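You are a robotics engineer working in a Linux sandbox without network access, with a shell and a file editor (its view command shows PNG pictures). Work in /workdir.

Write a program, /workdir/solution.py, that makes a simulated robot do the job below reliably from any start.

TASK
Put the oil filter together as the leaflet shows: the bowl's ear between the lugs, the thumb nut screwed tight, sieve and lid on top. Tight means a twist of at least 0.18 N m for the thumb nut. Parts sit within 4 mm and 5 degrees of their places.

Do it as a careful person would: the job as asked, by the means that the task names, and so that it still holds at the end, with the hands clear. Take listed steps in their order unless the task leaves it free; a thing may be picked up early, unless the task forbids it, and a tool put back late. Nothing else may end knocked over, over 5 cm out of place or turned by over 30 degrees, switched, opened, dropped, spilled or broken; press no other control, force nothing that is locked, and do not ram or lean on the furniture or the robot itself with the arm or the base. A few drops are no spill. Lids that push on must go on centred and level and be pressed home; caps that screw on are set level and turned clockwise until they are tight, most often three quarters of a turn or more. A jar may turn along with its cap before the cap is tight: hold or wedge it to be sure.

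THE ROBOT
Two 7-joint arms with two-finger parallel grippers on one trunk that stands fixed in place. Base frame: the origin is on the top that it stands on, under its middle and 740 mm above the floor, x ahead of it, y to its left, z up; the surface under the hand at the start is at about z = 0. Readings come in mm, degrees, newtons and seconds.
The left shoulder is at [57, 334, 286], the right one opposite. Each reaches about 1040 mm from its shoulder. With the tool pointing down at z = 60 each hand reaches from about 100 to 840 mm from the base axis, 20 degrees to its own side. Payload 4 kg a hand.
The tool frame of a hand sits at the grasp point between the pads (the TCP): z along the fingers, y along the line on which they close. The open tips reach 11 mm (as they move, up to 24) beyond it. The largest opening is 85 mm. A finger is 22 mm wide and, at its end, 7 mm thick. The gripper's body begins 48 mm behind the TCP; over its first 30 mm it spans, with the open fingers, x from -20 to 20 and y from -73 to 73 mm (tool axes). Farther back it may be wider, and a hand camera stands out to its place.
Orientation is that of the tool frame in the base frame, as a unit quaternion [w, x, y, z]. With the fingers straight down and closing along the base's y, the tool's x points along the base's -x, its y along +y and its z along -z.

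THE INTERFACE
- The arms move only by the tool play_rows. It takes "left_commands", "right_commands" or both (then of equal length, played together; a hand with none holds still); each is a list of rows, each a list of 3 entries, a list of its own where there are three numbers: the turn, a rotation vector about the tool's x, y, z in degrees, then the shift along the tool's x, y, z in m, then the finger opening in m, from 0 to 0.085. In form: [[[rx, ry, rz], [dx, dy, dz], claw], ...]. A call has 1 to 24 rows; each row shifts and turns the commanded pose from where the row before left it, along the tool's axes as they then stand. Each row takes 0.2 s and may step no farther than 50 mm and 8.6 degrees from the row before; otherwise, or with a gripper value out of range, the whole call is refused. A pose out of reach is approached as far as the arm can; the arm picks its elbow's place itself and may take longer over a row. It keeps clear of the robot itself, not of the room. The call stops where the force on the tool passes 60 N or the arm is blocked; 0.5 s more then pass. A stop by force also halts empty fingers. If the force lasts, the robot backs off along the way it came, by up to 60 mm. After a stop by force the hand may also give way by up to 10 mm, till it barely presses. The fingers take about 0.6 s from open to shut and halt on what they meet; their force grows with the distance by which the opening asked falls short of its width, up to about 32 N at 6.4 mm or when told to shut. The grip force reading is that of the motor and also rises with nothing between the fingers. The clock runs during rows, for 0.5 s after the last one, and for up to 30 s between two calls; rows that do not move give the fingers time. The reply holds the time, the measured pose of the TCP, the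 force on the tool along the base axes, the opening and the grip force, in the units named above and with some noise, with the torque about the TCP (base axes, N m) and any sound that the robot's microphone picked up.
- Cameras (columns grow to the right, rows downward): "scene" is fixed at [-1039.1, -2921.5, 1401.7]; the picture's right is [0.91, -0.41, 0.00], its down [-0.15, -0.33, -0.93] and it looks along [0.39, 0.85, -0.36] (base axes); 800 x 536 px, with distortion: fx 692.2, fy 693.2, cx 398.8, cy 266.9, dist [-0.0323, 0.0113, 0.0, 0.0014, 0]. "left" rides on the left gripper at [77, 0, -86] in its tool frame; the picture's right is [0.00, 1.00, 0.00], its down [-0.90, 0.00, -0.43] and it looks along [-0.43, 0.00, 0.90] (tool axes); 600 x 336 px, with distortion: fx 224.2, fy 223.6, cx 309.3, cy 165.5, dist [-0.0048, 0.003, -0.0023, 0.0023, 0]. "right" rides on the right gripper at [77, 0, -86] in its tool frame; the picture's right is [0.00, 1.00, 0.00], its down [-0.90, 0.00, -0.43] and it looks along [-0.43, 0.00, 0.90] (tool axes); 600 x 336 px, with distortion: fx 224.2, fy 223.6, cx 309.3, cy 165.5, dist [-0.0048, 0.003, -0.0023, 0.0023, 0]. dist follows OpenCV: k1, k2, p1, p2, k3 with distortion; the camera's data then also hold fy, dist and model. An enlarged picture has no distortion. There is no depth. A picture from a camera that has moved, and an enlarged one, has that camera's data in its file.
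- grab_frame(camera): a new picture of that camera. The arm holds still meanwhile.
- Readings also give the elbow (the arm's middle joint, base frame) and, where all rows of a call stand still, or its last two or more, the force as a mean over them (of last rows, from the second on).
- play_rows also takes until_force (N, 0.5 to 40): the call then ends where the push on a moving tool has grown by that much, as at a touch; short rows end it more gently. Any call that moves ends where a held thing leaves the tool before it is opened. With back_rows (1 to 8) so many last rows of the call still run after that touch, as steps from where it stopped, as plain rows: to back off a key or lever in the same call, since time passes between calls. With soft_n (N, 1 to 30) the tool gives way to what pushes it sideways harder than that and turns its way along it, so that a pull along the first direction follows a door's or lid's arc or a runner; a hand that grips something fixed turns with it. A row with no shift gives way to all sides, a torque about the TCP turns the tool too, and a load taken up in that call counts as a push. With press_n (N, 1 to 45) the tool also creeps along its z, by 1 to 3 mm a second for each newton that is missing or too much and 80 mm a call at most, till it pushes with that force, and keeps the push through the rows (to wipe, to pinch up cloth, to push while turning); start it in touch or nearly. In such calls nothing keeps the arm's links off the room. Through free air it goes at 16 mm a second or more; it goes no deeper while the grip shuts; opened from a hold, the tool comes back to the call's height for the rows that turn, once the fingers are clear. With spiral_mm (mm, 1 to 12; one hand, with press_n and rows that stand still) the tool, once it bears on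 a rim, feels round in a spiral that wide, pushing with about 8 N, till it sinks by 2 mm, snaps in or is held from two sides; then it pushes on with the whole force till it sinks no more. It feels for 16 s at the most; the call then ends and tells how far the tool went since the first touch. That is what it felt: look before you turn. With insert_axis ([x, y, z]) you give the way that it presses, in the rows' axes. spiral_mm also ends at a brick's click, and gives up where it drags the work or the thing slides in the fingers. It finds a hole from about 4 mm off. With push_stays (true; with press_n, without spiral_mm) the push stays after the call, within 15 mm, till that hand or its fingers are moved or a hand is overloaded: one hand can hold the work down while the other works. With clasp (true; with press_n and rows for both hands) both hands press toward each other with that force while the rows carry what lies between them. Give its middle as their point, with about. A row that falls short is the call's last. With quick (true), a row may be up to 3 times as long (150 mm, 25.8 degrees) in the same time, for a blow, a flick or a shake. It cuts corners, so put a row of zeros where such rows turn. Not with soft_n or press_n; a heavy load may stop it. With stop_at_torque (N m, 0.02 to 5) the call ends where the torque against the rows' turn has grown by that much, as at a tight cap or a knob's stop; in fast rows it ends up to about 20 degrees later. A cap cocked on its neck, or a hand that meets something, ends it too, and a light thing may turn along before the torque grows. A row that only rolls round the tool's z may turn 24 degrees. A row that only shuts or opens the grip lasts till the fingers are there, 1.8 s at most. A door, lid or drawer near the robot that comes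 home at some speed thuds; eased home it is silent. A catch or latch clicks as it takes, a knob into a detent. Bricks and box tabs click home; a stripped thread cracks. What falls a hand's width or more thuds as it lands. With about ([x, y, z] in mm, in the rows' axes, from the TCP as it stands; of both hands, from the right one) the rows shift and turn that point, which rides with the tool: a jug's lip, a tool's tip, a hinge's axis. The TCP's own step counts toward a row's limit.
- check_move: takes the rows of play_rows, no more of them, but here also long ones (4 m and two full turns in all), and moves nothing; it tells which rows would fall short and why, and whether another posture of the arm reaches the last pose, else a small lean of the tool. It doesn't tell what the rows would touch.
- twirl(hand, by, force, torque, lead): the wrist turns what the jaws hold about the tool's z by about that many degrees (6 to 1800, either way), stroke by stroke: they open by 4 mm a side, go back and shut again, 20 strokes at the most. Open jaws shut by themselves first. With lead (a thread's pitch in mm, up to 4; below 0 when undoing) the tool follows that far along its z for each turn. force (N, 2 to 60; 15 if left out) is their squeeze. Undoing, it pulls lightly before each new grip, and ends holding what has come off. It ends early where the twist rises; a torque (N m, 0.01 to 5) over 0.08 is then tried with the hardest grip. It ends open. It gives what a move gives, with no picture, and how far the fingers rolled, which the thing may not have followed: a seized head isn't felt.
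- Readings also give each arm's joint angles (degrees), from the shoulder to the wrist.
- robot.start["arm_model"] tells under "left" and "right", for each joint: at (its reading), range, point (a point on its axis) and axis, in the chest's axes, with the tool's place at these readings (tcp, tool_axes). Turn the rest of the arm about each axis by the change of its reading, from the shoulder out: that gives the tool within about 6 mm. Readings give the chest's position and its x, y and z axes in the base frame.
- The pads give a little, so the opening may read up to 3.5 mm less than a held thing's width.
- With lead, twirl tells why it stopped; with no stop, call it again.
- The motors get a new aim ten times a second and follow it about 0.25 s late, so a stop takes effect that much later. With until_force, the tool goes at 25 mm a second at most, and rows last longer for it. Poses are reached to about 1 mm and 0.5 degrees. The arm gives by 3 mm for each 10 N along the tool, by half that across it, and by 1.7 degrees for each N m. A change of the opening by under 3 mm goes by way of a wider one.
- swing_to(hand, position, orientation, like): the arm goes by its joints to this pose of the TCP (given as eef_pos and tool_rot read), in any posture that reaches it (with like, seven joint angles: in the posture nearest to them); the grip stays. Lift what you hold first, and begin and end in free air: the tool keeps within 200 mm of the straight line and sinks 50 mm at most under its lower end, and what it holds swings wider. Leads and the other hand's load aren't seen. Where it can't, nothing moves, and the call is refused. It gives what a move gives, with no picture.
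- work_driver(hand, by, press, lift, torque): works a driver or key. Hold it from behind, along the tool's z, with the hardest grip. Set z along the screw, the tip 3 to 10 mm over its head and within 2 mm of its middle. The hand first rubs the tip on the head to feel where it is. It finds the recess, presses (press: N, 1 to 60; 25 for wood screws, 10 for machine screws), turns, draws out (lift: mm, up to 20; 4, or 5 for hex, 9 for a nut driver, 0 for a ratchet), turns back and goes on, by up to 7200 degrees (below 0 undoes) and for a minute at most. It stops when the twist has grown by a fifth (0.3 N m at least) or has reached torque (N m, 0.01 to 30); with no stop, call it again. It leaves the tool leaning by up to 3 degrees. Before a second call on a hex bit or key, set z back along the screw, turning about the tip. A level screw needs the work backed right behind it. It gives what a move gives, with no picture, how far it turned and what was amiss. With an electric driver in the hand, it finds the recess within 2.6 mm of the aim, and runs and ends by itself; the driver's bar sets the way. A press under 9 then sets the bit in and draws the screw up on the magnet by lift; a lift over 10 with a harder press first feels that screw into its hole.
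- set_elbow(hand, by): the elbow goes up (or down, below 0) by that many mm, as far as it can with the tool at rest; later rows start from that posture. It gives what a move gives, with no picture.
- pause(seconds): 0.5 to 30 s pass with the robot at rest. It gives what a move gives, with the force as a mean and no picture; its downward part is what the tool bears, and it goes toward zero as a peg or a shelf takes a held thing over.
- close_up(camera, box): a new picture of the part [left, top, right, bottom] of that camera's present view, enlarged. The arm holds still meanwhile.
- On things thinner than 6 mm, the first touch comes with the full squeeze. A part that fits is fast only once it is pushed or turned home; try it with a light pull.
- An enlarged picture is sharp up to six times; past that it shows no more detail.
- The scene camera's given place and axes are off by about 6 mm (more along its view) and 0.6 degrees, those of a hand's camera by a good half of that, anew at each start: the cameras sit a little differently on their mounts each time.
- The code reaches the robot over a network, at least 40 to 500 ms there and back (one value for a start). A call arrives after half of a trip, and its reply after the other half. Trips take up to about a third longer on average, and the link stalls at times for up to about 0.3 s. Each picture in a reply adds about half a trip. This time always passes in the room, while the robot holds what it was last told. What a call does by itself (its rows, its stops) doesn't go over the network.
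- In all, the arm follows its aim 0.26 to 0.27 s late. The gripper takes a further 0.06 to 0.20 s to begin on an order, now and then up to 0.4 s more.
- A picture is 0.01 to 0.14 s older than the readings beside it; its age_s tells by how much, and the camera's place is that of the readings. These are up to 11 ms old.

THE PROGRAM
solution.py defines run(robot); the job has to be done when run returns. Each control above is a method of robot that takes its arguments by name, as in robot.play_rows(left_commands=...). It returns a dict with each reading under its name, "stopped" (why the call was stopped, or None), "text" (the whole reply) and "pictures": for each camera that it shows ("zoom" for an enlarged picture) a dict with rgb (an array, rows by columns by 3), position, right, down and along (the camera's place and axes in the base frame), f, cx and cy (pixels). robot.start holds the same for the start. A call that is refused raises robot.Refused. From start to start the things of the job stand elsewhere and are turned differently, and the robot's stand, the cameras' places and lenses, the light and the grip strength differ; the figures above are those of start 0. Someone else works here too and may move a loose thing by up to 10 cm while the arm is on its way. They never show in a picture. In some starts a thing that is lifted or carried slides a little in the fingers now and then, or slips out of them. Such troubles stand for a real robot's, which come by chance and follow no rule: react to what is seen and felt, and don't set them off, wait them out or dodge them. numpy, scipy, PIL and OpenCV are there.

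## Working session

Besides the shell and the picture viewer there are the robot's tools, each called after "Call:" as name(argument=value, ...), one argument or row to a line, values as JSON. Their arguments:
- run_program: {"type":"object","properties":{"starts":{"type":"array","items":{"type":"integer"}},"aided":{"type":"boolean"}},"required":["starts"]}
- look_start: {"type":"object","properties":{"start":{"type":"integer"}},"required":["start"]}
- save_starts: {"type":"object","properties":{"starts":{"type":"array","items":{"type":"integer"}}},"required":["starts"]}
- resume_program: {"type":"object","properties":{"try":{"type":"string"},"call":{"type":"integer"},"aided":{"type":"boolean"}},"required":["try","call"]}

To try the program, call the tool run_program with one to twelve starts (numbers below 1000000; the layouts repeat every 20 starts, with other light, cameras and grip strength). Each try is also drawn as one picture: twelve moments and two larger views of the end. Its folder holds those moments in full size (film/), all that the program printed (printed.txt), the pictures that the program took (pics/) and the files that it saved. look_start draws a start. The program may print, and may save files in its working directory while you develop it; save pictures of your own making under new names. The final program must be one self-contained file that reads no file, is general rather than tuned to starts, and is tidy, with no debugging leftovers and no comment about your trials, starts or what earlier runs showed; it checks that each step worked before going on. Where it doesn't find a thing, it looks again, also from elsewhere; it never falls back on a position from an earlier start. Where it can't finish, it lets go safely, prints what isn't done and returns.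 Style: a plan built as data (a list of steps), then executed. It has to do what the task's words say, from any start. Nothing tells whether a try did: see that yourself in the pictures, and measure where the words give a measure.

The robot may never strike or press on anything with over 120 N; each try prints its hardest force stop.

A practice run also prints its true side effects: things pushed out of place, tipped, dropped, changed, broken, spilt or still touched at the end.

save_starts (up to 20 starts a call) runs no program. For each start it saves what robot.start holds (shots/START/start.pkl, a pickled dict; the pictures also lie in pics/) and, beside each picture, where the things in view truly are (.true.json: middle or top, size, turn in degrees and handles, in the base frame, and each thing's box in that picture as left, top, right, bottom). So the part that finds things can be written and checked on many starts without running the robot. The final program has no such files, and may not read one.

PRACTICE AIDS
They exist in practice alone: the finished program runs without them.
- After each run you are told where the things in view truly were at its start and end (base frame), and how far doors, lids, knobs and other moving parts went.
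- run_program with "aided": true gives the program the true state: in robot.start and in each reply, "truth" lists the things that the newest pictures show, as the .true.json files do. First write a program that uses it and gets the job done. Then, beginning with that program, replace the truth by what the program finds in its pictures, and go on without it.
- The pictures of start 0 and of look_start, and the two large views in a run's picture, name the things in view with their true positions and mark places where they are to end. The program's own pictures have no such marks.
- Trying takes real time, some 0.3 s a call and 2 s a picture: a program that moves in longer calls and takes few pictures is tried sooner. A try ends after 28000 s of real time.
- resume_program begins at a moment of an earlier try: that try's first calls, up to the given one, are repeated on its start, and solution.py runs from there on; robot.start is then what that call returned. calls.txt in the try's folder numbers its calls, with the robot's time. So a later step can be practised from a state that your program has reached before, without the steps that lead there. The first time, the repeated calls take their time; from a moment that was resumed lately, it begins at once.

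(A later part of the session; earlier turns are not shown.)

```bash
cd /workdir && cat src/c_view.py
```

```text
# -------------------------------------------------------------------- vision

CAMERA_ON_TOOL = Pose([77, 0, -86], turn([0, -25.5, 0]) @ turn([0, 0, 90]))


def tip_reach(opening):
    """How far the fingertips stand beyond the TCP at this opening."""
    return float(np.interp(opening, [0, 20, 30, 42, 55, 70, 85], [24.2, 24.2, 23.6, 22.3, 20.0, 16.2, 10.9]))


def box_corners(xs, ys, zs):
    return np.array([(x, y, z) for x in xs for y in ys for z in zs], float)


def finger_boxes(opening):
    """Both fingers' pads, backs and knuckles, as bounds along the tool's axes."""
    tip, half = tip_reach(opening), opening / 2
    return [((-x, x), (side * half, side * (half + thickness)), (tip - start, tip - end))
            for side in (-1, 1) for x, thickness, start, end in ((11, 7.5, 0, 39), (8, 14.5, 5, 42), (15, 34, 41, 56))]


class View:
    """A hand camera's picture. `mount` (shift and turn) corrects the camera's given pose."""

    def __init__(self, picture, mount, opening):
        self.rgb = np.ascontiguousarray(picture["rgb"], np.uint8)
        self.lab = cv2.cvtColor(self.rgb.astype(np.float32) / 255, cv2.COLOR_RGB2Lab)
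        self.smooth = cv2.GaussianBlur(self.lab, (0, 0), 0.7)
        self.sharp = edge_directions(self.smooth, 0.8)
        self.focal = np.array([picture["f"], picture.get("fy", picture["f"])], float)
        self.centre = np.array([picture["cx"], picture["cy"]], float)
        self.dist = np.array(picture.get("dist", np.zeros(5)), float)
        axes = np.array([picture[name] for name in ("right", "down", "along")], float).T
        self.given = Pose(picture["position"], Rotation.from_matrix(axes).as_matrix())
        self.tool = self.given @ CAMERA_ON_TOOL.inverse()
        self.remount(mount)
        self.free = np.zeros(self.rgb.shape[:2], np.uint8)
        self.free[3:-3, 3:-3] = 1
        self.hide_fingers(opening)
        self.typical = np.median(self.lab[self.free > 0], axis=0)

    def remount(self, mount):
        self.camera = self.given @ Pose(mount[:3], turn(mount[3:]))

    def project(self, points):
        local = self.camera.local(points)
        depth = np.maximum(local[..., 2], 1.0)
        x, y = np.clip(local[..., 0] / depth, -4, 4), np.clip(local[..., 1] / depth, -4, 4)
        if self.dist.any():
            k1, k2, p1, p2, k3 = self.dist
            r2 = np.minimum(x * x + y * y, 4.0)
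            gain = 1 + r2 * (k1 + r2 * (k2 + r2 * k3))
            x, y = (x * gain + 2 * p1 * x * y + p2 * (r2 + 2 * x * x),
                    y * gain + 2 * p2 * x * y + p1 * (r2 + 2 * y * y))
        return np.stack([x, y], -1) * self.focal + self.centre

    def scale(self, point):
        """Pixels for each mm at this point."""
        return self.focal[0] / max(self.camera.local(point)[2], 20.0)

    @staticmethod
    def read(image, pixels):
        pixels = np.asarray(pixels, np.float32)
        count = pixels.size // 2
        grid = np.resize(pixels, (count // 1024 + 1, min(count, 1024), 2))
        values = cv2.remap(image, grid, None, cv2.INTER_LINEAR).reshape((-1,) + image.shape[2:])
        return values[:count].reshape(pixels.shape[:-1] + image.shape[2:])

    def sees(self, pixels):
        return self.read(self.free, pixels) > 0

    def hide(self, points):
        """Mask what lies behind the convex body with these corners."""
        cv2.fillConvexPoly(self.free, cv2.convexHull(np.round(self.project(points)).astype(np.int32)), 0)
        self.layers = {}

    def hide_part(self, part, pose):
        self.hide(pose.place(np.vstack([ring(part.radius + 1, z)[:, :3] for z in (0, part.height)])))

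    def hide_horns(self, part, pose):
        for x, radius, top in part.horns:
            self.hide(pose.place(box_corners((x - radius, x + radius), (-radius, radius), (max(top - 75, 0), top))))

    def hide_edges(self, part, pose):
        """Mask the rings of a part, and leave what lies between them."""
        for edge in part.edges[:3] if part.small else part.edges:
            line = np.round(self.project(pose.place(edge[:, :3]))).astype(np.int32)
            cv2.polylines(self.free, [line], True, 0, int(2 * self.scale(pose.at)) + 2)
        self.layers = {}

    def hide_fingers(self, opening):
        for box in finger_boxes(opening):
            self.hide(self.tool.place(box_corners(*[(min(span) - 1.5, max(span) + 1.5) for span in box])))
        for side in (-1, 1):
            knuckle = box_corners((-20, 20), side * (opening / 2 + np.array([1, 36])), [tip_reach(opening) - 46])
            self.hide(self.tool.place(np.vstack([knuckle, box_corners((-20, 20), (side * 5, side * 75), [-75])])))
        self.hide(self.tool.place(box_corners((-21, 21), (-24, 24), (-47, -75))))

    def directions(self, blur):
        """Edge strength (0 to 1) times the cosine and sine of twice the edge's direction."""
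        if blur not in self.layers:
            self.layers[blur] = cv2.GaussianBlur(self.sharp * self.free[..., None], (0, 0), blur)
        return self.layers[blur]


def edge_directions(lab, faint):
    """Only sharp edges count, so shadows and highlights mostly drop out."""
    gx = cv2.Scharr(lab, cv2.CV_32F, 1, 0) / 32
    gy = cv2.Scharr(lab, cv2.CV_32F, 0, 1) / 32
    power = (gx * gx + gy * gy).sum(2) + 1e-6
    slope = np.sqrt(power)
    ridge = np.maximum(slope - cv2.morphologyEx(slope, cv2.MORPH_OPEN, np.ones((5, 5), np.uint8)), 0) ** 2
    strength = ridge / (cv2.dilate(ridge, np.ones((3, 3), np.uint8)) + faint ** 2)
    return np.dstack([(gx * gx - gy * gy).sum(2), (2 * gx * gy).sum(2)]) * (strength / power)[..., None]


def unhidden(view, edges, pose):
    """Which edge samples the part itself leaves in sight."""
    eye = pose.local(view.camera.at)
    points, side, radius, z = edges[:, :3], edges[:, 6], edges[:, 7], edges[:, 8]
    share = (z - points[:, 2]) / np.maximum(eye[2] - points[:, 2], 1.0)
    crossing = points[:, :2] + share[:, None] * (eye[:2] - points[:, :2])
    return side * (np.linalg.norm(crossing, axis=1) - radius) >= 0


def spread_out(points, at, axes):
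    """The points as each of many poses places them."""
    return at[:, None] + points @ axes.transpose(0, 2, 1)


def edge_scores(view, edges, at, axes, blur):
    """How well each of many poses lays the edges on the picture's edges."""
    points = spread_out(edges[:, :3], at, axes)
    pixels = view.project(points)
    along = view.project(points + edges[:, 3:6] @ axes.transpose(0, 2, 1)) - pixels
    dx, dy = along[..., 0], along[..., 1]
    found = view.read(view.directions(blur), pixels)
    return ((found[..., 0] * (dy * dy - dx * dx) - found[..., 1] * 2 * dx * dy) / (dx * dx + dy * dy + 1e-9)).mean(1)


def trace(view, edges, pose, reach):
    """The picture's nearest edge, within `reach` pixels, for each sample in sight."""
    pixels = view.project(pose.place(edges[:, :3]))
    along = view.project(pose.place(edges[:, :3] + edges[:, 3:6])) - pixels
    along /= np.linalg.norm(along, axis=1)[:, None] + 1e-9
    normal = along[:, ::-1] * [-1, 1]
    steps = np.arange(-reach - 0.75, reach + 0.76, 0.25)
    line = pixels[:, None] + steps[None, :, None] * normal[:, None]
    profile = sum(view.read(view.smooth, line + k * along[:, None]) for k in (-1.5, 0, 1.5)) / 3
    slope = np.linalg.norm(profile[:, 4:] - profile[:, :-4], axis=2)
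    offsets = steps[3:-3]
    peak = (slope[:, 1:-1] >= slope[:, :-2]) & (slope[:, 1:-1] > slope[:, 2:])
    best = np.argmax(peak * np.sqrt(slope[:, 1:-1]) * (1 - 0.6 * (offsets / (reach + 0.1)) ** 2), 1)
    row = np.arange(len(edges))
    before, top, after = slope[row, best], slope[row, best + 1], slope[row, best + 2]
    offset = offsets[best] + 0.125 * np.clip((after - before) / np.maximum(2 * top - before - after, 1e-6), -1, 1)
    in_sight = view.sees(pixels) & unhidden(view, edges, pose)
    return pixels + offset[:, None] * normal, normal, in_sight, in_sight & peak[row, best] & (top > 1.0)


@dataclass
class Fit:
    pose: Pose
    support: float  # share of the edges in sight that the picture confirms
    seen: float     # share of the edges in sight


def descend(misses, start, tolerance, rounds=4):
    """Robust least squares, tied weakly to zero. `misses` takes a stack of parameter vectors."""
    best, probes = start, np.vstack([np.zeros(len(start)), 1e-3 * np.eye(len(start))])
    for _ in range(rounds):
        values = misses(best + probes)
        slopes = (values[1:] - values[0]) / 1e-3
        weighted = slopes / (tolerance ** 2 + values[0] ** 2)
        best = best - np.linalg.solve(weighted @ slopes.T + 0.5 * np.eye(len(best)), weighted @ values[0] + 0.5 * best)
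    return best


def fit_edges(view, edges, guess, spread, frame=np.eye(3)):
    """Fit a part's pose. `spread` holds the doubt in the guess: three shifts and three turns in `frame`."""
    spread = np.array(spread, float)
    free = spread > 0
    pivot = guess.place([0, 0, edges[:, 2].max()])
    scale = view.scale(pivot)

    def posed(changes):
        full = np.zeros((len(changes), 6))
        full[:, free] = changes * spread[free]
        spins = Rotation.from_rotvec(full[:, 3:] @ frame.T, degrees=True).as_matrix()
        return pivot + full[:, :3] @ frame.T + spins @ (guess.at - pivot), spins @ guess.axes

    def pose_of(change):
        at, axes = posed(change[None])
        return Pose(at[0], axes[0])

    def settle(change):
        """Pull the edges onto the traced ones."""
        for reach in (1.5, 1.0, 0.7, 0.6):
            found, normal, in_sight, hit = trace(view, edges, pose_of(change), max(reach * scale, 1.5))

            def misses(changes):
                return ((view.project(spread_out(edges[hit, :3], *posed(changes))) - found[hit]) * normal[hit]).sum(2)

            change = descend(misses, change, max(0.15 * scale, 0.3))
        close = np.exp(-(misses(change[None])[0] / max(0.35 * scale, 0.7)) ** 4).sum()
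        seen = in_sight.sum()
        return close - 0.5 * change @ change, Fit(pose_of(change), close / max(seen, 1), seen / len(facing_us))

    facing_us = edges[unhidden(view, edges, guess)]
    sparse = facing_us[::1 + len(facing_us) // 160]
    if len(sparse) < 8:
        return Fit(guess, 0.0, 0.0)
    # Several islands of a random search narrow down on the best poses, on ever sharper edges.
    random = np.random.default_rng(0)
    islands = random.normal(size=(5, 1000, free.sum())) * np.linspace(0.6, 1.4, 5)[:, None, None]
    for blur in (1.5, 1.2, 1.0, 0.8, 0.6, 0.5, 0.4, 0.3):
        changes = islands.reshape(-1, free.sum())
        scores = edge_scores(view, sparse, *posed(changes), max(round(blur * scale * 2) / 2, 0.5))
        order = np.argsort(-(scores * (1 - 0.01 * (changes ** 2).sum(1))).reshape(5, -1), axis=1)
        best = np.take_along_axis(islands, order[:, :16, None], axis=1)
        first, second, third = (best[:, random.integers(16, size=200)] for _ in range(3))
        islands = np.hstack([best, first + 0.6 * (second - third) + random.normal(size=first.shape) * 0.04])
    return max((settle(change) for change in best[:, 0]), key=lambda result: result[0])[1]


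def fit_part(view, part, guess, spread, frame=np.eye(3)):
    """`spread` holds three shifts and two tilts."""
    return fit_edges(view, np.vstack(part.edges), guess, [*spread, part.period / 2], frame)


def fit_spin(view, part, pose, support, within=180.0):
    """The pose, turned about its axis till the ear or handle lies on the picture's; None with less support."""
    spins = np.arange(-within, within, 0.2)
    poses = [pose.spun(spin) for spin in spins]
    scores = edge_scores(view, part.marker, np.array([p.at for p in poses]), np.array([p.axes for p in poses]),
                         max(round(view.scale(pose.at) * 0.8) / 2, 0.5))
    best = poses[int(np.argmax(scores))]
    fit = fit_edges(view, part.marker, best, [0, 0, 0, 0, 0, 0.3], best.axes)
    return fit.pose if fit.support > support and fit.seen > 0.5 else None


def fit_any_way(views, part, middles):
    """The pose of a part that lies any way up with its middle near one of these points, or None."""
    def scores(at, axes, blur, step):
        joint_score, middle = 1.0, at.mean(0)
        for view in views:
            edges = drum_edges(part, (view.camera.at - middle) @ axes[0], step)
            pixels = max(round(blur * view.scale(middles[len(middles) // 2]) * 2) / 2, 0.5)
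            found = np.maximum(edge_scores(view, edges, at, axes, pixels) * (pixels + 0.5), 0)
            joint_score *= (found + 0.03) * np.sqrt(len(edges) * step / part.radius)
        return joint_score ** (1 / len(views))

    guesses, fits, random = [], [], np.random.default_rng(0)
    for tilt in np.arange(7.5, 180 if part in (PLATE, NUT) else 90, 15):
        for heading in np.linspace(0, 360, int(24 * np.sin(np.radians(tilt))) + 1, endpoint=False):
            axes = turn(tilt * level(heading))
            found = scores(middles, axes[None], 2 * part.bulk, part.radius / 2.5)
            guesses.append((found.max(), Pose(middles[np.argmax(found)], axes)))
    for _, pose in sorted(guesses, key=lambda guess: -guess[0])[:16]:
        for blur in [*[4.0, 3.2, 2.5] * (not part.small), 2.0, 1.5, 1.2, 1.0, 0.8, 0.6, 0.5, 0.4, 0.3, 0.3]:
            steps = random.normal(size=(150, 6)) * blur * [0.7, 0.7, 1.2, *[60 / part.radius] * 3]
            steps[0] = 0
            at, axes = pose.at + steps[:, :3], Rotation.from_rotvec(steps[:, 3:], degrees=True).as_matrix() @ pose.axes
            found = scores(at, axes, blur, 2.5 * part.bulk)
            pose = Pose(at[np.argmax(found)], axes[np.argmax(found)])
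        fits.append((found.max(), pose))
    score, pose = max(fits, key=lambda fit: fit[0])
    return pose @ Pose(-part.height / 2 * UP) if score > 0.6 else None


def fit_mount(sightings, rim):
    """The camera's mount that best explains one ring, seen in several (view, pose) pairs, and the worst view's miss."""
    doubt = np.array([4, 4, 4, 0.5, 0.5, 0.5, 10, 10, 10, 3, 3, 0.003])
    middle = np.mean([pose.at for _, pose in sightings], 0)
    traces = [(view, *trace(view, rim, pose, 2.0)) for view, pose in sightings]

    def misses_by_view(change):
        mount, shift, tilt, growth = np.split(change * doubt, [6, 9, 11])
        points = Pose(middle + shift, turn([*tilt, 0])).place(rim[:, :3] * (1 + growth))
        for view, found, normal, _, hit in traces:
            view.remount(mount)
            yield ((view.project(points) - found) * normal).sum(1)[hit]

    change = np.zeros(len(doubt))
    for tolerance in (3.0, 1.0, 0.4):
        change = descend(lambda changes: np.array([np.concatenate(list(misses_by_view(c))) for c in changes]),
                         change, tolerance, rounds=6)
    return (change * doubt)[:6], max(np.median(np.abs(miss)) for miss in misses_by_view(change))


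def painted_as(view, part, patches):
    """Which of many patches, each a ring of points, show the part's paint."""
    pixels = view.project(patches)
    lab, free = view.read(view.smooth, pixels), view.sees(pixels)
    share = free / np.maximum(free.sum(1, keepdims=True), 1)
    light, red = (lab[..., 0] * share).sum(1), (lab[..., 1] * share).sum(1)
    grain = (np.abs(lab[..., 0] - np.roll(lab[..., 0], 1, 1)) * share * np.roll(free, 1, 1)).sum(1) / (light + 1)
    looks = (light / view.typical[0], red - view.typical[1], grain)
    return (free.mean(1) > 0.45) & np.all([(low <= look) & (look <= high)
                                          for look, (low, high) in zip(looks, astuple(part.paint))], axis=0)


def patch(radius, z):
    return ring(radius, z, count=14)[:, :3]


def table_grid(step, z):
    return np.mgrid[30:760:step, -560:800:step, :1].reshape(3, -1).T + z * UP


def likely_places(view, part, z=4.0):
    """Upright poses that the part may have in this picture, with their scores, the best first."""
    step = 2.0 if part is NUT else 3.0
    edges = np.vstack([edge[::len(edge) // count] for edge, count in zip(part.edges, (28, 8))])
    blur = max(round(2 * 0.7 * step * view.focal[0] / (view.camera.at[2] - part.height)) / 2, 1.0)
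    grid = table_grid(step, z)
    grid = grid[view.sees(view.project(grid + part.face[1] * UP))]
    places, scores = [], []
    for at in np.array_split(grid, len(grid) // 8000 + 1):
        at = at[painted_as(view, part, at[:, None] + patch(*part.face))] if len(at) else at
        if len(at):
            places.append(at)
            scores.append(edge_scores(view, edges, at, np.eye(3)[None], blur) * (blur + 0.5))
    found = []
    if places:
        places, scores = np.vstack(places), np.concatenate(scores)
        while len(found) < 3 and scores.max() > 0:
            best = np.argmax(scores)
            found.append((Pose(places[best]), scores[best]))
            scores = np.where(np.linalg.norm(places - places[best], axis=1) < part.radius, 0, scores)
    return found


def likely_heap(view, part, near):
    """Where a part that has fallen over may have its middle: on its paint, amid edges of all directions; or None."""
    size = part.radius * view.scale(near)
    blur = round(0.6 * size)
    mixed = (cv2.GaussianBlur(np.linalg.norm(view.sharp, axis=2) * view.free, (0, 0), blur)
             - np.linalg.norm(view.directions(blur), axis=2))
    grid = table_grid(4.0, 0.75 * part.radius)
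    grid = grid[np.linalg.norm(grid[:, :2] - near[:2], axis=1) < 300]
    scores = (size * view.read(mixed, view.project(grid))
              * painted_as(view, part, grid[:, None] + patch(0.4 * part.radius, 0)))
    return grid[np.argmax(scores)] if scores.max() > (1.0 if part.small else 2.2) else None


def fit_leaflet(view):
    """The leaflet's pose, or None."""
    def best_of(at, spins, edges, blur):
        axes = Rotation.from_rotvec(np.outer(spins, UP), degrees=True).as_matrix()
        scores = edge_scores(view, edges, at, axes, blur)
        return Pose(at[np.argmax(scores)], axes[np.argmax(scores)]), scores.max()

    grid = table_grid(8.0, 0.0)
    grid = grid[(grid[:, 0] > 300) & (np.abs(grid[:, 1] - 150) < 350)]
    steps = np.random.default_rng(0).normal(size=(1000, 4)) * [4, 4, 0, 2]
    fits = []
    for spin in range(-12, 13, 6):
        rough = best_of(grid, np.full(len(grid), spin), LEAFLET_EDGES[::3], 2.5)[0]
        fits.append(best_of(rough.at + steps[:, :3], spin + steps[:, 3], LEAFLET_EDGES, 1.0))
    pose, score = max(fits, key=lambda fit: fit[1])
    return pose if score > 0.15 else None


def edge_density(view, points):
    pixels = view.project(points)
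    return np.where(view.sees(pixels), np.linalg.norm(view.read(view.sharp, pixels), axis=1), 0.03).mean()


def clutter(view, part, grasp):
    """How much of the ground on which the fingers come down and close shows edges."""
    half = part.grip_width / 2
    zone = np.mgrid[-12:12.1:1, half + 3:half + 16:1, :1].reshape(3, -1).T
    return edge_density(view, grasp.place(np.vstack([zone, -zone]) + (tip_reach(part.grip_width) + part.grip_z) * UP))


def shows_face(view, part, pose):
    """Whether the picture shows a small part's face at this pose, rather than the part below it."""
    face = np.vstack([ring(share * part.radius, part.face[1], count=60)[:, :3] for share in np.linspace(0.4, 0.85, 14)])
    return part.busy[0] <= edge_density(view, pose.place(face)) <= part.busy[1]
```

```bash
cd /workdir && cat src/d_arm.py src/e_room.py
```

```text
# ---------------------------------------------------------------------- arms

UPPER_ARM, FOREARM, HAND = 420.9, 314.3, 309.5
NEAREST, FARTHEST = 252.0, 728.0  # from the shoulder to the wrist
WIDEST_ROLL = 158.0
SHOULDERS = {"left": np.array([60.0, 330.0, 286.0]), "right": np.array([60.0, -330.0, 286.0])}
HAND_BOXES = (((-20, 20), (-73, 73), (-48, -78)), ((-40, 40), (-42, 42), (-78, -310)),
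              ((40, 100), (-24, 24), (-76, -118)), ((-56, -30), (-25, 25), (-75, -120)),
              ((0, 82), (-45, 45), (-132, -178)))
STILL = (np.zeros(3), np.zeros(3))
SHORT = "it fell short"


class Hitch(Exception):
    """A step went wrong and is to be tried again."""


def hand_points(opening):
    """Points that fill the hand, in the tool frame."""
    return np.vstack([box_corners(*[np.linspace(a, b, int(abs(b - a) / step) + 2) for a, b in box])
                      for boxes, step in ((finger_boxes(opening), 12), (HAND_BOXES, 28)) for box in boxes])


def facing(point, distance, heading, lean, aside=0.0, up=0.0):
    """The tool pose from which the camera sees the point, at these angles off its axis."""
    axes = hanging(heading, lean)
    sight = distance * unit([np.tan(np.radians(aside)), -np.tan(np.radians(up)), 1])
    return Pose(point - axes @ CAMERA_ON_TOOL.place(sight), axes)


class Arm:
    """One arm with its gripper and camera."""

    def __init__(self, robot, side, readings, room):
        self.robot, self.side, self.readings, self.room = robot, side, readings, room
        self.sign = 1 if side == "left" else -1
        self.shoulder = SHOULDERS[side]
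        self.lens = robot.start["pictures"][side]
        self.rest = Pose([230, 600 * self.sign, 380], hanging(60 * self.sign))
        self.mount = np.zeros(6)  # of the camera, see View
        self.bias = np.zeros(3)   # of the position reading, which is less exact than the camera's
        self.opening = 85.0
        self.load = None          # the part in the fingers
        self.hold = None          # its pose in the tool frame
        self.balked_at = []       # poses that it failed to reach

    def reading(self, name):
        return np.array(self.readings[f"{self.side}_{name}"], float)

    @property
    def pose(self):
        return Pose(self.reading("eef_pos") + self.bias,
                    Rotation.from_quat(np.roll(self.reading("tool_rot"), -1)).as_matrix())

    @property
    def width(self):
        return float(self.reading("width"))

    def call(self, name, **arguments):
        try:
            reply = getattr(self.robot, name)(**arguments)
        except self.robot.Refused as refusal:
            raise Hitch(f"{name} was refused: {refusal}") from None
        self.readings.update(reply)
        return reply

    def outline(self):
        """Points of the hand and its load, in the tool frame."""
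        points = [hand_points(self.width)]
        if self.load:
            rings = [(radius, z) for radius, *ends in self.load.drums for z in ends] + [(self.load.radius / 2, 0)]
            points += [self.hold.place(ring(radius, z, count=24)[:, :3]) for radius, z in rings]
            points += [self.hold.place([[x + radius, 0, top - 5]]) for x, radius, top in self.load.horns]
        return np.vstack(points)

    def outward(self, point):
        return bearing(point - self.shoulder)

    def roll(self, pose):
        """The camera's heading, counted from the direction in which the arm reaches out."""
        upright = align(pose.axis, -UP) @ pose.axes
        return wrap(bearing(upright[:, 0]) - self.outward(pose.at))

    def elbow(self, wrist):
        """The elbow's highest place for this place of the wrist."""
        span, out = np.linalg.norm(wrist - self.shoulder), unit(wrist - self.shoulder)
        along = np.clip((UPPER_ARM ** 2 - FOREARM ** 2 + span ** 2) / (2 * span), 0, UPPER_ARM)
        return self.shoulder + along * out + np.sqrt(UPPER_ARM ** 2 - along ** 2) * unit(UP - out[2] * out)

    def strain(self, pose):
        """0 for an easy pose, more near the joints' stops, infinite beyond them."""
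        wrist = pose.place([0, 0, -HAND])
        span = np.linalg.norm(wrist - self.shoulder)
        if not NEAREST < span < FARTHEST or gap(wrist, self.shoulder) < 90:
            return np.inf
        forearm = unit(wrist - self.elbow(wrist))
        hinge = cross(forearm, pose.axis)
        bend = angle_between(forearm, pose.axis)
        twist = angle_between(hinge, cross(UP, wrist - self.shoulder))
        roll = max(angle_between(hinge, -pose.axes[:, 1]), abs(self.roll(pose)))
        if not 6 < bend < 112 or twist > 100 or roll > WIDEST_ROLL:
            return np.inf
        return (max(290 - span, span - 700, 0) / 20 + max(20 - bend, bend - 100, 0) / 10
                + max(twist - 30, 0) / 40 + max(roll - 120, 0) / 40
                + sum(2 + 2 * (angle_between(pose.axes[:, 0], other.axes[:, 0]) < 40)
                      for other in self.balked_at if np.linalg.norm(pose.at - other.at) < 110))

    def course(self, goal):
        """Poses on the way to the goal, round the robot's posts; the wrist never rolls through its stop.

        A load turns early and rises late, so that it would not fall far.
        """
        start = self.pose
        last_joint = -self.sign * self.reading("joint angles")[6]
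        first_roll, last_roll = last_joint + wrap(self.roll(start) - last_joint), self.roll(goal)
        first_lean, last_lean = (turn_vector(align(-UP, pose.axis)) for pose in (start, goal))
        turning = (abs(last_roll - first_roll + wrap(self.outward(goal.at) - self.outward(start.at)))
                   + np.linalg.norm(last_lean - first_lean))
        moves = int(gap(start.at, goal.at) / 28) + 1
        rows, poses = max(moves, int(turning / 7.5) + 1), []
        for row in range(rows + 1):
            turned, moved = row / rows, max(1 - (rows - row) / moves, 0) if self.load else row / rows
            at = start.at + moved * (goal.at - start.at)
            if self.load and row < rows:
                at[2] = min(at[2], start.at[2])
            for post, berth in ((np.zeros(3), 230.0), *((shoulder, 270.0) for shoulder in SHOULDERS.values())):
                berth = min(berth, gap(start.at, post) + 600 * moved, gap(goal.at, post) + 600 * (1 - moved))
                at[0] = max(at[0], post[0] + np.sqrt(max(berth ** 2 - (at[1] - post[1]) ** 2, 0)))
            poses.append(Pose(at, turn(first_lean + turned * (last_lean - first_lean))
                              @ hanging(self.outward(at) + first_roll + turned * (last_roll - first_roll))))
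        return poses

    def play(self, rows, **options):
        """Play (turn, shift) rows; returns why the call was stopped, or None."""
        commands = [[np.asarray(spin, float).tolist(), (np.asarray(shift) / 1000).tolist(), self.opening / 1000]
                    for spin, shift in rows]
        stopped = self.call("play_rows", **{f"{self.side}_commands": commands}, **options)["stopped"]
        if self.load and self.width < 0.5 * self.load.grip_width:
            lost, self.load = self.load, None
            self.room.note_fall(lost, self.pose @ self.hold)
            raise Hitch(f"the {lost.name} has left the fingers")
        return stopped

    def follow(self, goals, step=35.0, **options):
        """Go straight from pose to pose; returns why the hand stopped short, or None."""
        poses = [self.pose]
        for goal in goals:
            start = poses[-1]
            change = start.inverse() @ goal
            spin = turn_vector(change.axes)
            count = int(max(np.linalg.norm(change.at) / step, np.linalg.norm(spin) / 8.4)) + 1
            poses += [start @ Pose(share * change.at, turn(share * spin)) for share in np.arange(1, count + 1) / count]
        for first in range(0, len(poses) - 1, 24):
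            stretch = poses[first:first + 25]
            changes = [a.inverse() @ b for a, b in zip(stretch, stretch[1:])]
            stopped = self.play([(turn_vector(change.axes), change.at) for change in changes], **options)
            miss = stretch[-1].inverse() @ self.pose
            if stopped or np.linalg.norm(miss.at) > 8 or np.linalg.norm(turn_vector(miss.axes)) > 3:
                if not stopped and not options and np.linalg.norm(self.reading("wrist_force")) > 10:
                    self.play([(-turn_vector(change.axes), change.inverse().at) for change in changes[::-1]])
                    return "it met something and went back"
                return stopped or SHORT
        return None

    def move(self, *goals, step=35.0):
        stopped = self.follow(goals, step)
        if stopped == SHORT and np.linalg.norm(self.pose.at - goals[-1].at) < 20:  # a push had left the arm bent
            stopped = self.follow(goals[-1:], step)
        if stopped:
            self.balked_at.append(goals[-1])
            raise Hitch(f"the {self.side} hand was held up: {stopped}")

    def feel(self, goal, step=2.0, force=5.0):
        """Go gently to the goal or to the first touch; returns whether something was touched."""
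        return bool(self.follow([goal], step, until_force=force))

    def grip(self, opening):
        if opening != self.opening:
            self.opening = float(opening)
            self.play([STILL])

    def release(self, opening):
        self.load = None
        self.grip(opening)

    def lift_elbow(self):
        if np.linalg.norm(self.reading("elbow") - self.elbow(self.pose.place([0, 0, -HAND]))) > 90:
            self.call("set_elbow", hand=self.side, by=300)

    @property
    def wound_up(self):
        """Whether the joints that turn the links about themselves have drifted toward their stops."""
        return np.any(np.abs(self.reading("joint angles")[[0, 2, 4]]) > [110, 90, 90])

    def unwind(self):
        """Take the plainest posture for the pose at rest."""
        easy = [-self.sign * self.outward(self.rest.at), 1, 0, 94, 0, 87, -self.sign * self.roll(self.rest)]
        self.call("swing_to", hand=self.side, position=self.rest.at.tolist(), like=np.round(easy, 1).tolist(),
                  orientation=np.roll(Rotation.from_matrix(self.rest.axes).as_quat(), 1).tolist())

    def look(self, point=None, radius=0.0):
        """A picture, enlarged to show this radius round a point if one is given."""
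        if point is None:
            picture = self.call("grab_frame", camera=self.side)["pictures"][self.side]
        else:
            lens = self.lens
            size = np.array(lens["rgb"].shape[1::-1], float)
            local = (self.pose @ CAMERA_ON_TOOL).local(point)
            depth = max(local[2], 20.0)
            span = 2 * lens["f"] * radius * np.linalg.norm(local) / depth ** 2
            half = size / 2 * np.clip(span / size[1], 1 / 5, 1)
            middle = np.clip([lens["cx"], lens["cy"]] + lens["f"] * local[:2] / depth, half, size - half)
            box = np.round(np.r_[middle - half, middle + half]).astype(int).tolist()
            picture = self.call("close_up", camera=self.side, box=box)["pictures"]["zoom"]
        view = View(picture, self.mount, self.width)
        self.bias = view.tool.at - self.reading("eef_pos")
        return view


# ---------------------------------------------------------------------- room

# The robot's own posts and the bracket on its mast: x, y, inner radius, outer radius, top.
POSTS = ((60, 330, SOLID, 55, 420), (60, -330, SOLID, 55, 420), (0, 0, SOLID, 47, 420), (35, 0, SOLID, 36, 110))
BACK_WALL, LEFT_WALL = 212.0, 600.0  # counted from the middle of the leaflet's foot


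def tube_distance(points, tubes):
    """How far a body with these points keeps from upright tubes: outside each, inside it or over it."""
    x, y, inner, outer, top = np.array(tubes, float).T
    radial, above = np.hypot(points[:, :1] - x, points[:, 1:2] - y), points[:, 2:] - top
    return np.maximum(np.maximum(radial - outer, above).min(0), np.maximum(inner - radial, above).min(0)).min()


def round_posts(poses, outline):
    """The course, bent forward where the outline would pass close to the posts."""
    first, last = (tube_distance(pose.place(outline), POSTS) for pose in (poses[0], poses[-1]))
    bent = []
    for index, pose in enumerate(poses):
        berth = min(30, first + 6 * index, last + 6 * (len(poses) - 1 - index))
        while tube_distance(pose.place(outline), POSTS) < berth:
            pose = pose.shifted([5, 0, 0])
        bent.append(pose)
    return bent


class Room:
    """What is known to stand where."""

    def __init__(self):
        self.places = {}    # part: pose
        self.homes = {}     # part: where it was first found
        self.pile = [POT]   # what is put together so far
        self.leaflet = None

    def put(self, part, pose):
        """Note a part's pose. The pile moves as one."""
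        if part in self.pile and part in self.places:
            before = self.places[part]
            spin = pose.spin - before.spin if part.marker is not None else 0
            for other in self.pile:
                self.places[other] = self.places[other].shifted((pose.at - before.at) * [1, 1, 0]).spun(spin)
        self.places[part] = pose
        self.homes.setdefault(part, pose)

    def add_to_pile(self, part):
        self.pile.append(part)
        if not part.small:
            for other in self.pile:
                self.places[other] = Pose([*self.places[part].at[:2], self.places[other].at[2]], self.places[other].axes)

    def note_fall(self, part, pose):
        """A part that left the fingers at this pose is taken to lie straight below."""
        top = max(self.places[other].at[2] + other.height for other in self.pile)
        on_pile = not part.small and gap(pose.at, self.places[POT].at) < 90
        self.places[part] = Pose([*pose.at[:2], top - (56 if part is BOWL else 8) if on_pile else 4.0],
                                 turn([0, 0, pose.spin]))

    def aloft(self, part):
        """Whether a big part was last known to be on the pile."""
        return not part.small and part in self.places and self.places[part].at[2] > 35

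    def columns(self, skip=(), leeway=0.0):
        """All parts as upright tubes (x, y, inner radius, outer radius, top); the pile gets more room by `leeway`."""
        rows = []
        for part, pose in self.places.items():
            if part not in skip:
                rise = part.radius * np.sin(np.radians(pose.tilt))
                for inner, outer, top in part.tubes or [(SOLID, part.radius, part.height)]:
                    span = (SOLID, outer + leeway) if leeway and part in self.pile else (inner, outer)
                    rows.append((*part.middle(pose)[:2], *span, pose.at[2] + rise + top))
                rows += [(*pose.place([x, 0, 0])[:2], SOLID, radius, pose.at[2] + top) for x, radius, top in part.horns]
        return rows

    def distance(self, points, columns, walls=True):
        """How far the points keep from these columns, from the leaflet and from the walls."""
        nearest = tube_distance(points, columns) if columns else np.inf
        if self.leaflet is None:
            return min(nearest, points[:, 2].min() - LEAFLET_HEIGHT)
        x, y, z = self.leaflet.local(points).T
        outside = np.max([np.abs(y) - LEAFLET_HALF_WIDTH, -x, x - LEAFLET_DEPTH, z - LEAFLET_HEIGHT,
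                          (z - LEAFLET_SLOPE * x) / 2], axis=0)
        return min(nearest, outside.min(), min(BACK_WALL - x.max(), LEFT_WALL - y.max()) if walls else np.inf)

    def crowding(self, points, skip=(), ample=15.0):
        """0 with ample room round the points, more with less, infinite where they would touch."""
        distance = self.distance(points, self.columns(skip) + list(POSTS))
        return np.interp(distance / ample, [0, 0.3, 0.6, 1], [7, 1.5, 0.5, 0]) if distance > 1 else np.inf

    def headway(self, points, load):
        """By how much the points must be raised to pass over everything. A load is kept low."""
        columns = self.columns([load], leeway=25.0 if load else 100.0)
        lift = max((60 if load else 130) - points[:, 2].min(), 0)
        while self.distance(points + UP * lift, columns, walls=False) < 20:
            lift += 8
        return lift

    def mask(self, view, skip=()):
        """Hide the leaflet and the known parts in a picture."""
        if self.leaflet is not None:
            width = (-LEAFLET_HALF_WIDTH - 2, LEAFLET_HALF_WIDTH + 2)
            view.hide(self.leaflet.place(np.vstack([
                box_corners([0], width, [0]), box_corners([LEAFLET_HEIGHT / LEAFLET_SLOPE], width, [LEAFLET_HEIGHT])])))
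        for part, pose in self.places.items():
            if part not in skip:
                view.hide_part(part, pose)
                view.hide_horns(part, pose)
```

```bash
cd /workdir && sed -n 1,370p src/f_job.py
```

```text
# ----------------------------------------------------------------------- job

@dataclass(frozen=True)
class Joint:
    """How a part goes onto its base."""
    part: Part
    base: Part
    seat: float          # its height over the base's underside, once in place
    entry: float         # its height over the seat when it first meets its guide
    spiral: float = 0.0  # how far it may feel round for its guide
    press: float = 0.0   # the force with which it is pressed home


# Where to look from: hand, place on the table, distance and lean.
STATIONS = (("right", (430, -130), 450, 25), ("right", (190, -130), 480, 0),
            ("left", (430, 380), 450, 25), ("left", (190, 380), 480, 0),
            ("right", (330, 100), 420, 25), ("right", (560, -250), 400, 25), ("right", (300, -330), 400, 10),
            ("left", (160, 100), 420, 10), ("left", (520, 560), 420, 25), ("left", (320, 600), 420, 15))
# Views of the lid from which a camera's mount is found: roll, lean, distance, and angles aside and up.
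MOUNT_VIEWS = ((-120, 0, 280, 0, 15), (-45, 0, 310, -30, 20), (0, -15, 310, 0, 15), (0, 20, 270, 0, 0),
               (45, 0, 310, 30, 20), (120, 0, 280, 0, 15))
# Where the middle of a fallen part may be: in the bowl, round its place on the pile, and round a guess.
IN_BOWL = np.array([point for point in np.mgrid[-54:55:4.5, -54:55:4.5, 35:91:5].reshape(3, -1).T
                    if np.hypot(*point[:2]) < max(46, point[2] - 30)])
ON_PILE = np.mgrid[-40:41:5, -40:41:5, -10:36:5].reshape(3, -1).T
NEARBY = np.mgrid[-21:22:3.5, -21:22:3.5, -15:21:5].reshape(3, -1).T
GOOD_SUPPORT = 0.55
APPROACH_SLACK, RELEASE_SLACK = 12.0, 8.0  # by how much the fingers open beyond a part's width
THREADED = 12.0                            # how far a part is to be on its guide before it is let go
TWIST_AIM, TWIST_LEAST = 0.30, 0.24        # N m as read; tight is 0.18, the rest allows for the noise


def upright(part, hold):
    """A hold with the part's own turn left out, unless that turn matters."""
    if part.marker is not None:
        return hold
    return Pose(hold.at, align(-UP, hold.axis) @ hanging(0))


class Job:
    def __init__(self, robot):
        readings = dict(robot.start)
        self.room = Room()
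        self.arms = {side: Arm(robot, side, readings, self.room) for side in SHOULDERS}
        self.arm = self.arms["right"]  # the one at work; the other one rests
        self.failed_grasps = []
        self.disturbed = set()         # parts that the fingers have been at, and that may lie any way up

    # ------------------------------------------------------------- moving

    def travel(self, goal, arm=None):
        """Go to a pose, over whatever lies on the way."""
        arm = arm or self.arm
        arm.lift_elbow()
        outline = arm.outline()
        poses = round_posts(arm.course(goal), outline)
        heights = np.array([pose.at[2] + self.room.headway(pose.place(outline), arm.load) for pose in poses])
        heights = np.minimum(np.maximum.accumulate(heights), np.maximum.accumulate(heights[::-1])[::-1])
        heights = np.max([heights, np.r_[heights[1:], 0], np.r_[0, heights[:-1]]], axis=0)
        arm.move(*[pose.raised(height - pose.at[2]) for pose, height in zip(poses, heights)], goal)

    def rest(self, arm):
        if np.linalg.norm(arm.pose.at - arm.rest.at) > 30:
            self.travel(arm.rest, arm)
        if arm.wound_up:
            arm.unwind()

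    def use(self, arm):
        for other in self.arms.values():
            if other is not arm or other.wound_up:
                self.rest(other)
        self.arm = arm

    def cost(self, arm, pose, outline, skip=(), ample=15.0):
        strain = arm.strain(pose)
        return strain + self.room.crowding(pose.place(outline), skip, ample) if strain < np.inf else strain

    def cheapest(self, arm, options, outline, skip=(), ample=15.0):
        """The best of (pose, cost) options once strain and crowding are added; (None, inf) if none will do."""
        best = (None, np.inf)
        for pose, cost in sorted(options, key=lambda option: option[1]):
            if cost < best[1]:
                best = min(best, (pose, cost + self.cost(arm, pose, outline, skip, ample)), key=lambda plan: plan[1])
        return best

    def vantage(self, arm, point, distance, roll=None, lean=15, aside=0, up=10):
        """The best pose from which to see a point, near the roll and lean asked for, and its cost."""
        roll = arm.roll(arm.pose) if roll is None else roll
        options = [(facing(point, distance + farther, arm.outward(point) + turned, leant, aside, up),
                    abs(turned - roll) / 90 + abs(leant - lean) / 20 + farther / 40)
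                   for turned in range(-150, 151, 15) for leant in {lean, -15, 0, 15, 25} for farther in (0, 60)]
        return self.cheapest(arm, options, hand_points(85), ample=50)

    def face(self, point, distance, **wishes):
        """Bring a camera to see the point: the working arm's, unless the other one does it far better."""
        plans = [(*self.vantage(arm, point, distance, **wishes), arm) for arm in self.arms.values()]
        pose, _, arm = min(plans, key=lambda plan: plan[1] + 3 * (plan[2] is not self.arm))
        if pose is None:
            raise Hitch("no camera can be brought to look there")
        self.use(arm)
        arm.grip(85)
        self.travel(pose)

    # ------------------------------------------------------------- seeing

    def view_of(self, part, pose, margin=25.0):
        return self.arm.look(pose.place([0, 0, part.height]), part.radius + margin + 25 * (part.marker is not None))

    def locate(self, view, part, guess, doubt, expected=True):
        """The pose of a standing part, if the picture shows it near the guess; else None.

        Its paint has to agree too, unless the part is expected there and its edges are beyond doubt.
        """
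        tilt = 2.0 if part in self.room.pile else 9.0 if part.small or part in self.disturbed else 4.0
        fit = fit_part(view, part, guess, [doubt, doubt, min(doubt, 6), tilt, tilt])
        if fit.support < GOOD_SUPPORT - 0.1 * (part is POT) or fit.seen < 0.35:
            return None
        if not (expected and fit.support > 0.65 or painted_as(view, part, fit.pose.place([patch(*part.face)]))[0]):
            return None
        if fit.pose.tilt < (3.5 if part.small else 2.5):
            fit = fit_part(view, part, fit.pose.levelled(part.height), [0.5, 0.5, 1, 0, 0])
        return fit.pose

    def examine(self, part, middles):
        """The pose of a part that may lie any way up near one of these points, or None."""
        point, views = middles.mean(0), []
        for roll in (-120, -40, 40, 120):
            self.face(point, 200 + part.radius, roll=roll, lean=0)
            view = self.arm.look(point, max(part.radius, 28) + 36)
            if gap(point, self.room.places[POT].at) < 50 + part.radius and point[2] > 60:
                for other in self.room.pile:
                    view.hide_edges(other, self.room.places[other])
            else:
                self.room.mask(view, skip=[part, LID])
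            if view.sees(view.project(middles)).mean() > 0.6:
                views.append(view)
            if len(views) == 3:
                break
        return fit_any_way(views, part, middles) if len(views) > 1 else None

    def candidates(self, view, part):
        """Take a closer look at each place where the picture may show the part; yields its pose there, or None."""
        last, disturbed = self.room.places.get(part, Pose([0, 0, 0])), part in self.disturbed
        heights = {4.0} if part not in self.room.pile[1:] else set()
        heights |= {last.at[2]} if self.room.aloft(part) else set()
        guesses = [guess for height in heights for guess in likely_places(view, part, height)]
        for guess, score in sorted(guesses, key=lambda guess: -guess[1])[:3]:
            if score > 0.25 and not (disturbed and part.small):
                yield self.locate(self.view_of(part, guess), part, guess.spun(last.spin), 6, expected=False)
            elif score > 0.2 and disturbed and part.small:  # seen from above, it may look the same upside down
                yield self.examine(part, part.middle(guess) + NEARBY)
        heap = likely_heap(view, part, last.at) if disturbed else None
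        if heap is not None:
            yield self.examine(part, heap + NEARBY * [part.bulk, part.bulk, 1])

    def spot(self, parts):
        """Look for the parts from where the hand is; returns those that are still missing."""
        view, missing = self.arm.look(), []
        self.room.leaflet = self.room.leaflet or fit_leaflet(view)
        self.room.mask(view, skip=[*parts, *(self.room.pile if any(map(self.room.aloft, parts)) else ()),
                                   *([LID] if self.disturbed else ())])
        for part in parts:
            pose = next(filter(None, self.candidates(view, part)), None)
            if pose:
                self.room.put(part, pose)
                view.hide_part(part, pose)
            else:
                missing.append(part)
        return missing

    def search_near(self, parts):
        """Look for the parts round their last places; returns those that are still missing."""
        for part, roll in product([part for part in parts if part in self.room.places], (-60, 60)):
            if part in parts:
                self.face(self.room.places[part].at, 380, roll=roll)
                parts = self.spot(parts)
        return parts

    def search_table(self, parts):
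        for side, place, distance, lean in STATIONS:
            if not parts and self.room.leaflet:
                break
            self.use(self.arms[side])
            self.arm.grip(85)
            self.travel(facing(np.r_[place, 0.0], distance, 0, lean))
            parts = self.spot(parts)
        if parts or not self.room.leaflet:
            raise Hitch("can't find the " + ", ".join([part.name for part in parts] or ["leaflet"]))

    def search(self, parts):
        self.search_table(self.search_near(parts))

    def study(self, part, distance=210, **wishes):
        """Look at a part from close by and note its pose; returns the picture."""
        for _ in range(3):
            guess = self.room.places[part]
            self.face(guess.place([0, 0, part.height]), distance + part.radius, **wishes)
            view = self.view_of(part, guess, margin=35)
            pose = self.locate(view, part, guess, 6)
            if pose and part.marker is not None and part not in self.room.pile[1:]:
                pose = fit_spin(view, part, pose, support=0.4)
            if pose:
                self.room.put(part, pose)
                return view
            self.search([part])
        raise Hitch(f"can't make out the {part.name}")

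    def calibrate(self, side):
        """Find how a hand's camera sits on its mount, from several views of the lid."""
        arm, sightings = self.arms[side], []
        self.use(arm)
        guess = self.room.places[LID]
        for roll, lean, distance, aside, up in MOUNT_VIEWS:
            pose = self.vantage(arm, guess.raised(10).at, distance, roll, lean, aside, up)[0]
            if pose:
                self.travel(pose)
                view = arm.look(guess.raised(10).at, 80)
                fit = fit_part(view, LID, guess, [8, 8, 8, 2, 2])
                if fit.support > 0.7 and fit.seen > 0.6:
                    sightings.append((view, fit.pose))
        mount, miss = fit_mount(sightings, LID.edges[0]) if len(sightings) >= 5 else (None, np.inf)
        if miss > 1.2:
            self.search([LID])
            raise Hitch("the views of the lid don't agree")
        arm.mount = mount
        self.room.put(LID, self.locate(sightings[-1][0], LID, guess, 6) or guess)

    # ------------------------------------------------------------ picking

    def seat(self, joint, height=0.0):
        """The pose of a part at this height over its seat."""
        return self.room.places[joint.base].raised(joint.seat + height)

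    def best_spin(self, arm, joint, hold, roll=None):
        """The part's turn on its base that suits the hand best, and its cost."""
        part = joint.part
        outline, best = hand_points(part.grip_width + RELEASE_SLACK), (0, np.inf)
        for spin in [0] if part.marker is not None else range(0, 360, 15):
            low, high = (self.seat(joint, height).spun(spin) @ hold.inverse()
                         for height in (max(joint.entry - THREADED, 0), joint.entry + 70))
            cost = 0 if roll is None else abs(arm.roll(low) - roll) / 150
            if cost < best[1]:
                cost += self.cost(arm, low, outline, [part], ample=6) + self.cost(arm, high, outline, [part], ample=40)
                best = (spin, cost) if cost < best[1] else best
        return best

    def grasps(self, part):
        """All the ways of taking a part as it lies, each with a cost for what is unhandy in it."""
        pose = self.room.places[part]
        outline, ground = hand_points(part.grip_width + APPROACH_SLACK), part.ground(pose)
        for heading, lean in product(range(0, 360, 15), (0, 10, -10, 20, -20, 30, -30)):
            axes = align(UP, pose.axis) @ hanging(heading + bearing(pose.axis) * (pose.tilt > 15), lean)
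            for side in (-1, 1) if part.grip_radius else (0,):
                tips = (pose.place([0, 0, part.grip_z + 9 * abs(np.sin(np.radians(lean)))])
                        + side * part.grip_radius * axes[:, 1])
                grasp = Pose(tips - tip_reach(part.grip_width) * axes[:, 2], axes)
                cost = abs(lean) / 15 + (180 - grasp.tilt) / 10 + 30 * abs(axes[2, 1])  # closing uphill topples it
                if part.marker is not None and pose.tilt < 15:
                    ear = grasp.local(pose.place([85, 0, 0]))
                    cost += np.hypot(ear[0] - 65, ear[1]) / 50
                if grasp.place(outline)[:, 2].min() > ground:
                    yield grasp, cost + 2 * self.failures(part, grasp)

    def failures(self, part, grasp):
        """How often a grasp like this one has failed."""
        return sum(failed is part and angle_between(grasp.axes[:, 0], other.axes[:, 0]) < 40
                   for failed, other in self.failed_grasps)

    def plan_grasp(self, joint, view=None):
        """The arm and the grasp that are best for taking the part and for setting it in place."""
        part, pose = joint.part, self.room.places[joint.part]
        outline, placing = hand_points(part.grip_width + APPROACH_SLACK), {}
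        options, best = sorted(self.grasps(part), key=lambda option: option[1]), (None, None, np.inf)
        for arm in sorted(self.arms.values(), key=lambda arm: gap(arm.shoulder, pose.at)):
            for grasp, cost in options:
                cost += (0.3 + 1.5 * bool(view)) * (arm is not self.arm) + gap(arm.shoulder, pose.at) / 500
                if cost < best[2]:
                    cost += abs(arm.roll(grasp)) / 300 + self.cost(arm, grasp, outline, [part])
                if cost < best[2]:
                    cost += arm.strain(grasp.raised(90))
                    cost += 40 * clutter(view, part, grasp) if view and part.grip_z < 8 else 0
                if cost < best[2]:
                    hold = upright(part, grasp.inverse() @ pose)
                    key = (arm, *np.round(hold.at), *np.round(hold.axes[0], 2))
                    if key not in placing:
                        placing[key] = self.best_spin(arm, joint, hold)[1]
                    best = min(best, (arm, grasp, cost + placing[key]), key=lambda plan: plan[2])
        if best[0] is None:
            raise Hitch(f"no hand can get at the {part.name}")
        return best[:2]

    def check_hold(self):
        """Find how the part sits in the fingers."""
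        arm, part = self.arm, self.arm.load
        view = self.view_of(part, arm.pose @ arm.hold, margin=12)
        guess = view.tool @ arm.hold
        frame = align(-view.tool.axis, guess.axis) @ view.tool.axes
        for doubt in (1, 3):
            fit = fit_part(view, part, guess, [2 * doubt, 0.7 * doubt, 2 * doubt, 1.5, 3 * doubt], frame)
            if fit.support > GOOD_SUPPORT:
                break
        if fit.support < 0.4:
            raise Hitch(f"the {part.name} doesn't sit right in the fingers")
        turned = part.marker is not None and fit_spin(view, part, fit.pose, support=0.45, within=12)
        arm.hold = upright(part, view.tool.inverse() @ (turned or fit.pose))

    def hover(self, joint):
        """Bring a hand over the part and look once more; returns the grasp."""
        part = joint.part
        self.use(min(self.arms.values(), key=lambda arm: gap(arm.shoulder, self.room.places[part].at)
                     + 100 * (arm is not self.arm)))
        view = self.study(part)
        view.hide_part(part, self.room.places[part])
        for _ in range(3):
            arm, grasp = self.plan_grasp(joint, view)
            before = self.room.places[part]
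            self.use(arm)
            arm.grip(85)
            self.travel(grasp.raised(part.height - part.grip_z + 45))
            pose = self.locate(self.view_of(part, before), part, before, 2)
            if pose is None or gap(pose.at, before.at) > 6:
                self.failed_grasps.append((part, grasp))
                raise Hitch(f"the {part.name} is no longer where it was")
            self.room.put(part, pose)
            if angle_between(pose.axis, before.axis) < 6:
                break
        return Pose(pose.at, align(before.axis, pose.axis)) @ grasp.shifted(-before.at)

    def take(self, part, grasp, width):
        """Come down on the part with the fingers ajar, close them on this width and lift it a little."""
        arm = self.arm
        self.disturbed.add(part)
        self.failed_grasps.append((part, grasp))
        if arm.feel(grasp):
            if np.linalg.norm(arm.pose.at - grasp.at) > 4.5:
                raise Hitch(f"the fingers met something beside the {part.name}")
            arm.move(arm.pose.raised(2.5 + tip_reach(width) - tip_reach(arm.opening)))
        arm.grip(0)
        if not -min(4, width / 2) < arm.width - width < 4:
            raise Hitch(f"the fingers missed the {part.name}")
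        self.failed_grasps.pop()
        arm.load, arm.hold = part, arm.pose.inverse() @ self.room.places[part]
        arm.move(arm.pose.raised(20), step=10)

    def pick(self, joint):
        grasp, part = self.hover(joint), joint.part
        self.arm.grip(part.grip_width + APPROACH_SLACK)
        self.arm.move(grasp.raised(part.height - part.grip_z + 10))
        self.take(part, grasp, part.grip_width)
        self.check_hold()

    # ------------------------------------------------------------ placing

    def over_seat(self, joint, spin, height):
        """The tool pose that holds the part at this height over its seat."""
        return self.seat(joint, height).spun(spin) @ self.arm.hold.inverse()

    def lookout(self, joint, spin):
        """A pose from which the camera sees the base past the held part."""
        arm, part, base = self.arm, joint.part, joint.base
        over = self.over_seat(joint, spin, base.height + (34 if base is POT else 22) - joint.seat)
        middle, options = self.seat(joint).at, []
        back = -25 * level(bearing(over.axes[:, 0])) * (part is BOWL)
        for side in [0] if part.small else [np.sign(arm.hold.at[1])] if part.grip_radius else [-1, 1]:
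            for turned in range(-120, 121, 20):
                for higher in (0, 50):
                    aside = over.shifted(side * 135 * level(bearing(over.axes[:, 1])) + back - middle)
                    pose = Pose(middle + higher * UP).spun(turned) @ aside
                    options.append((pose, abs(turned) / 40 + higher / 100 + gap(pose.at, arm.pose.at) / 120))
        pose, _ = self.cheapest(arm, options, arm.outline(), [part], ample=20)
```

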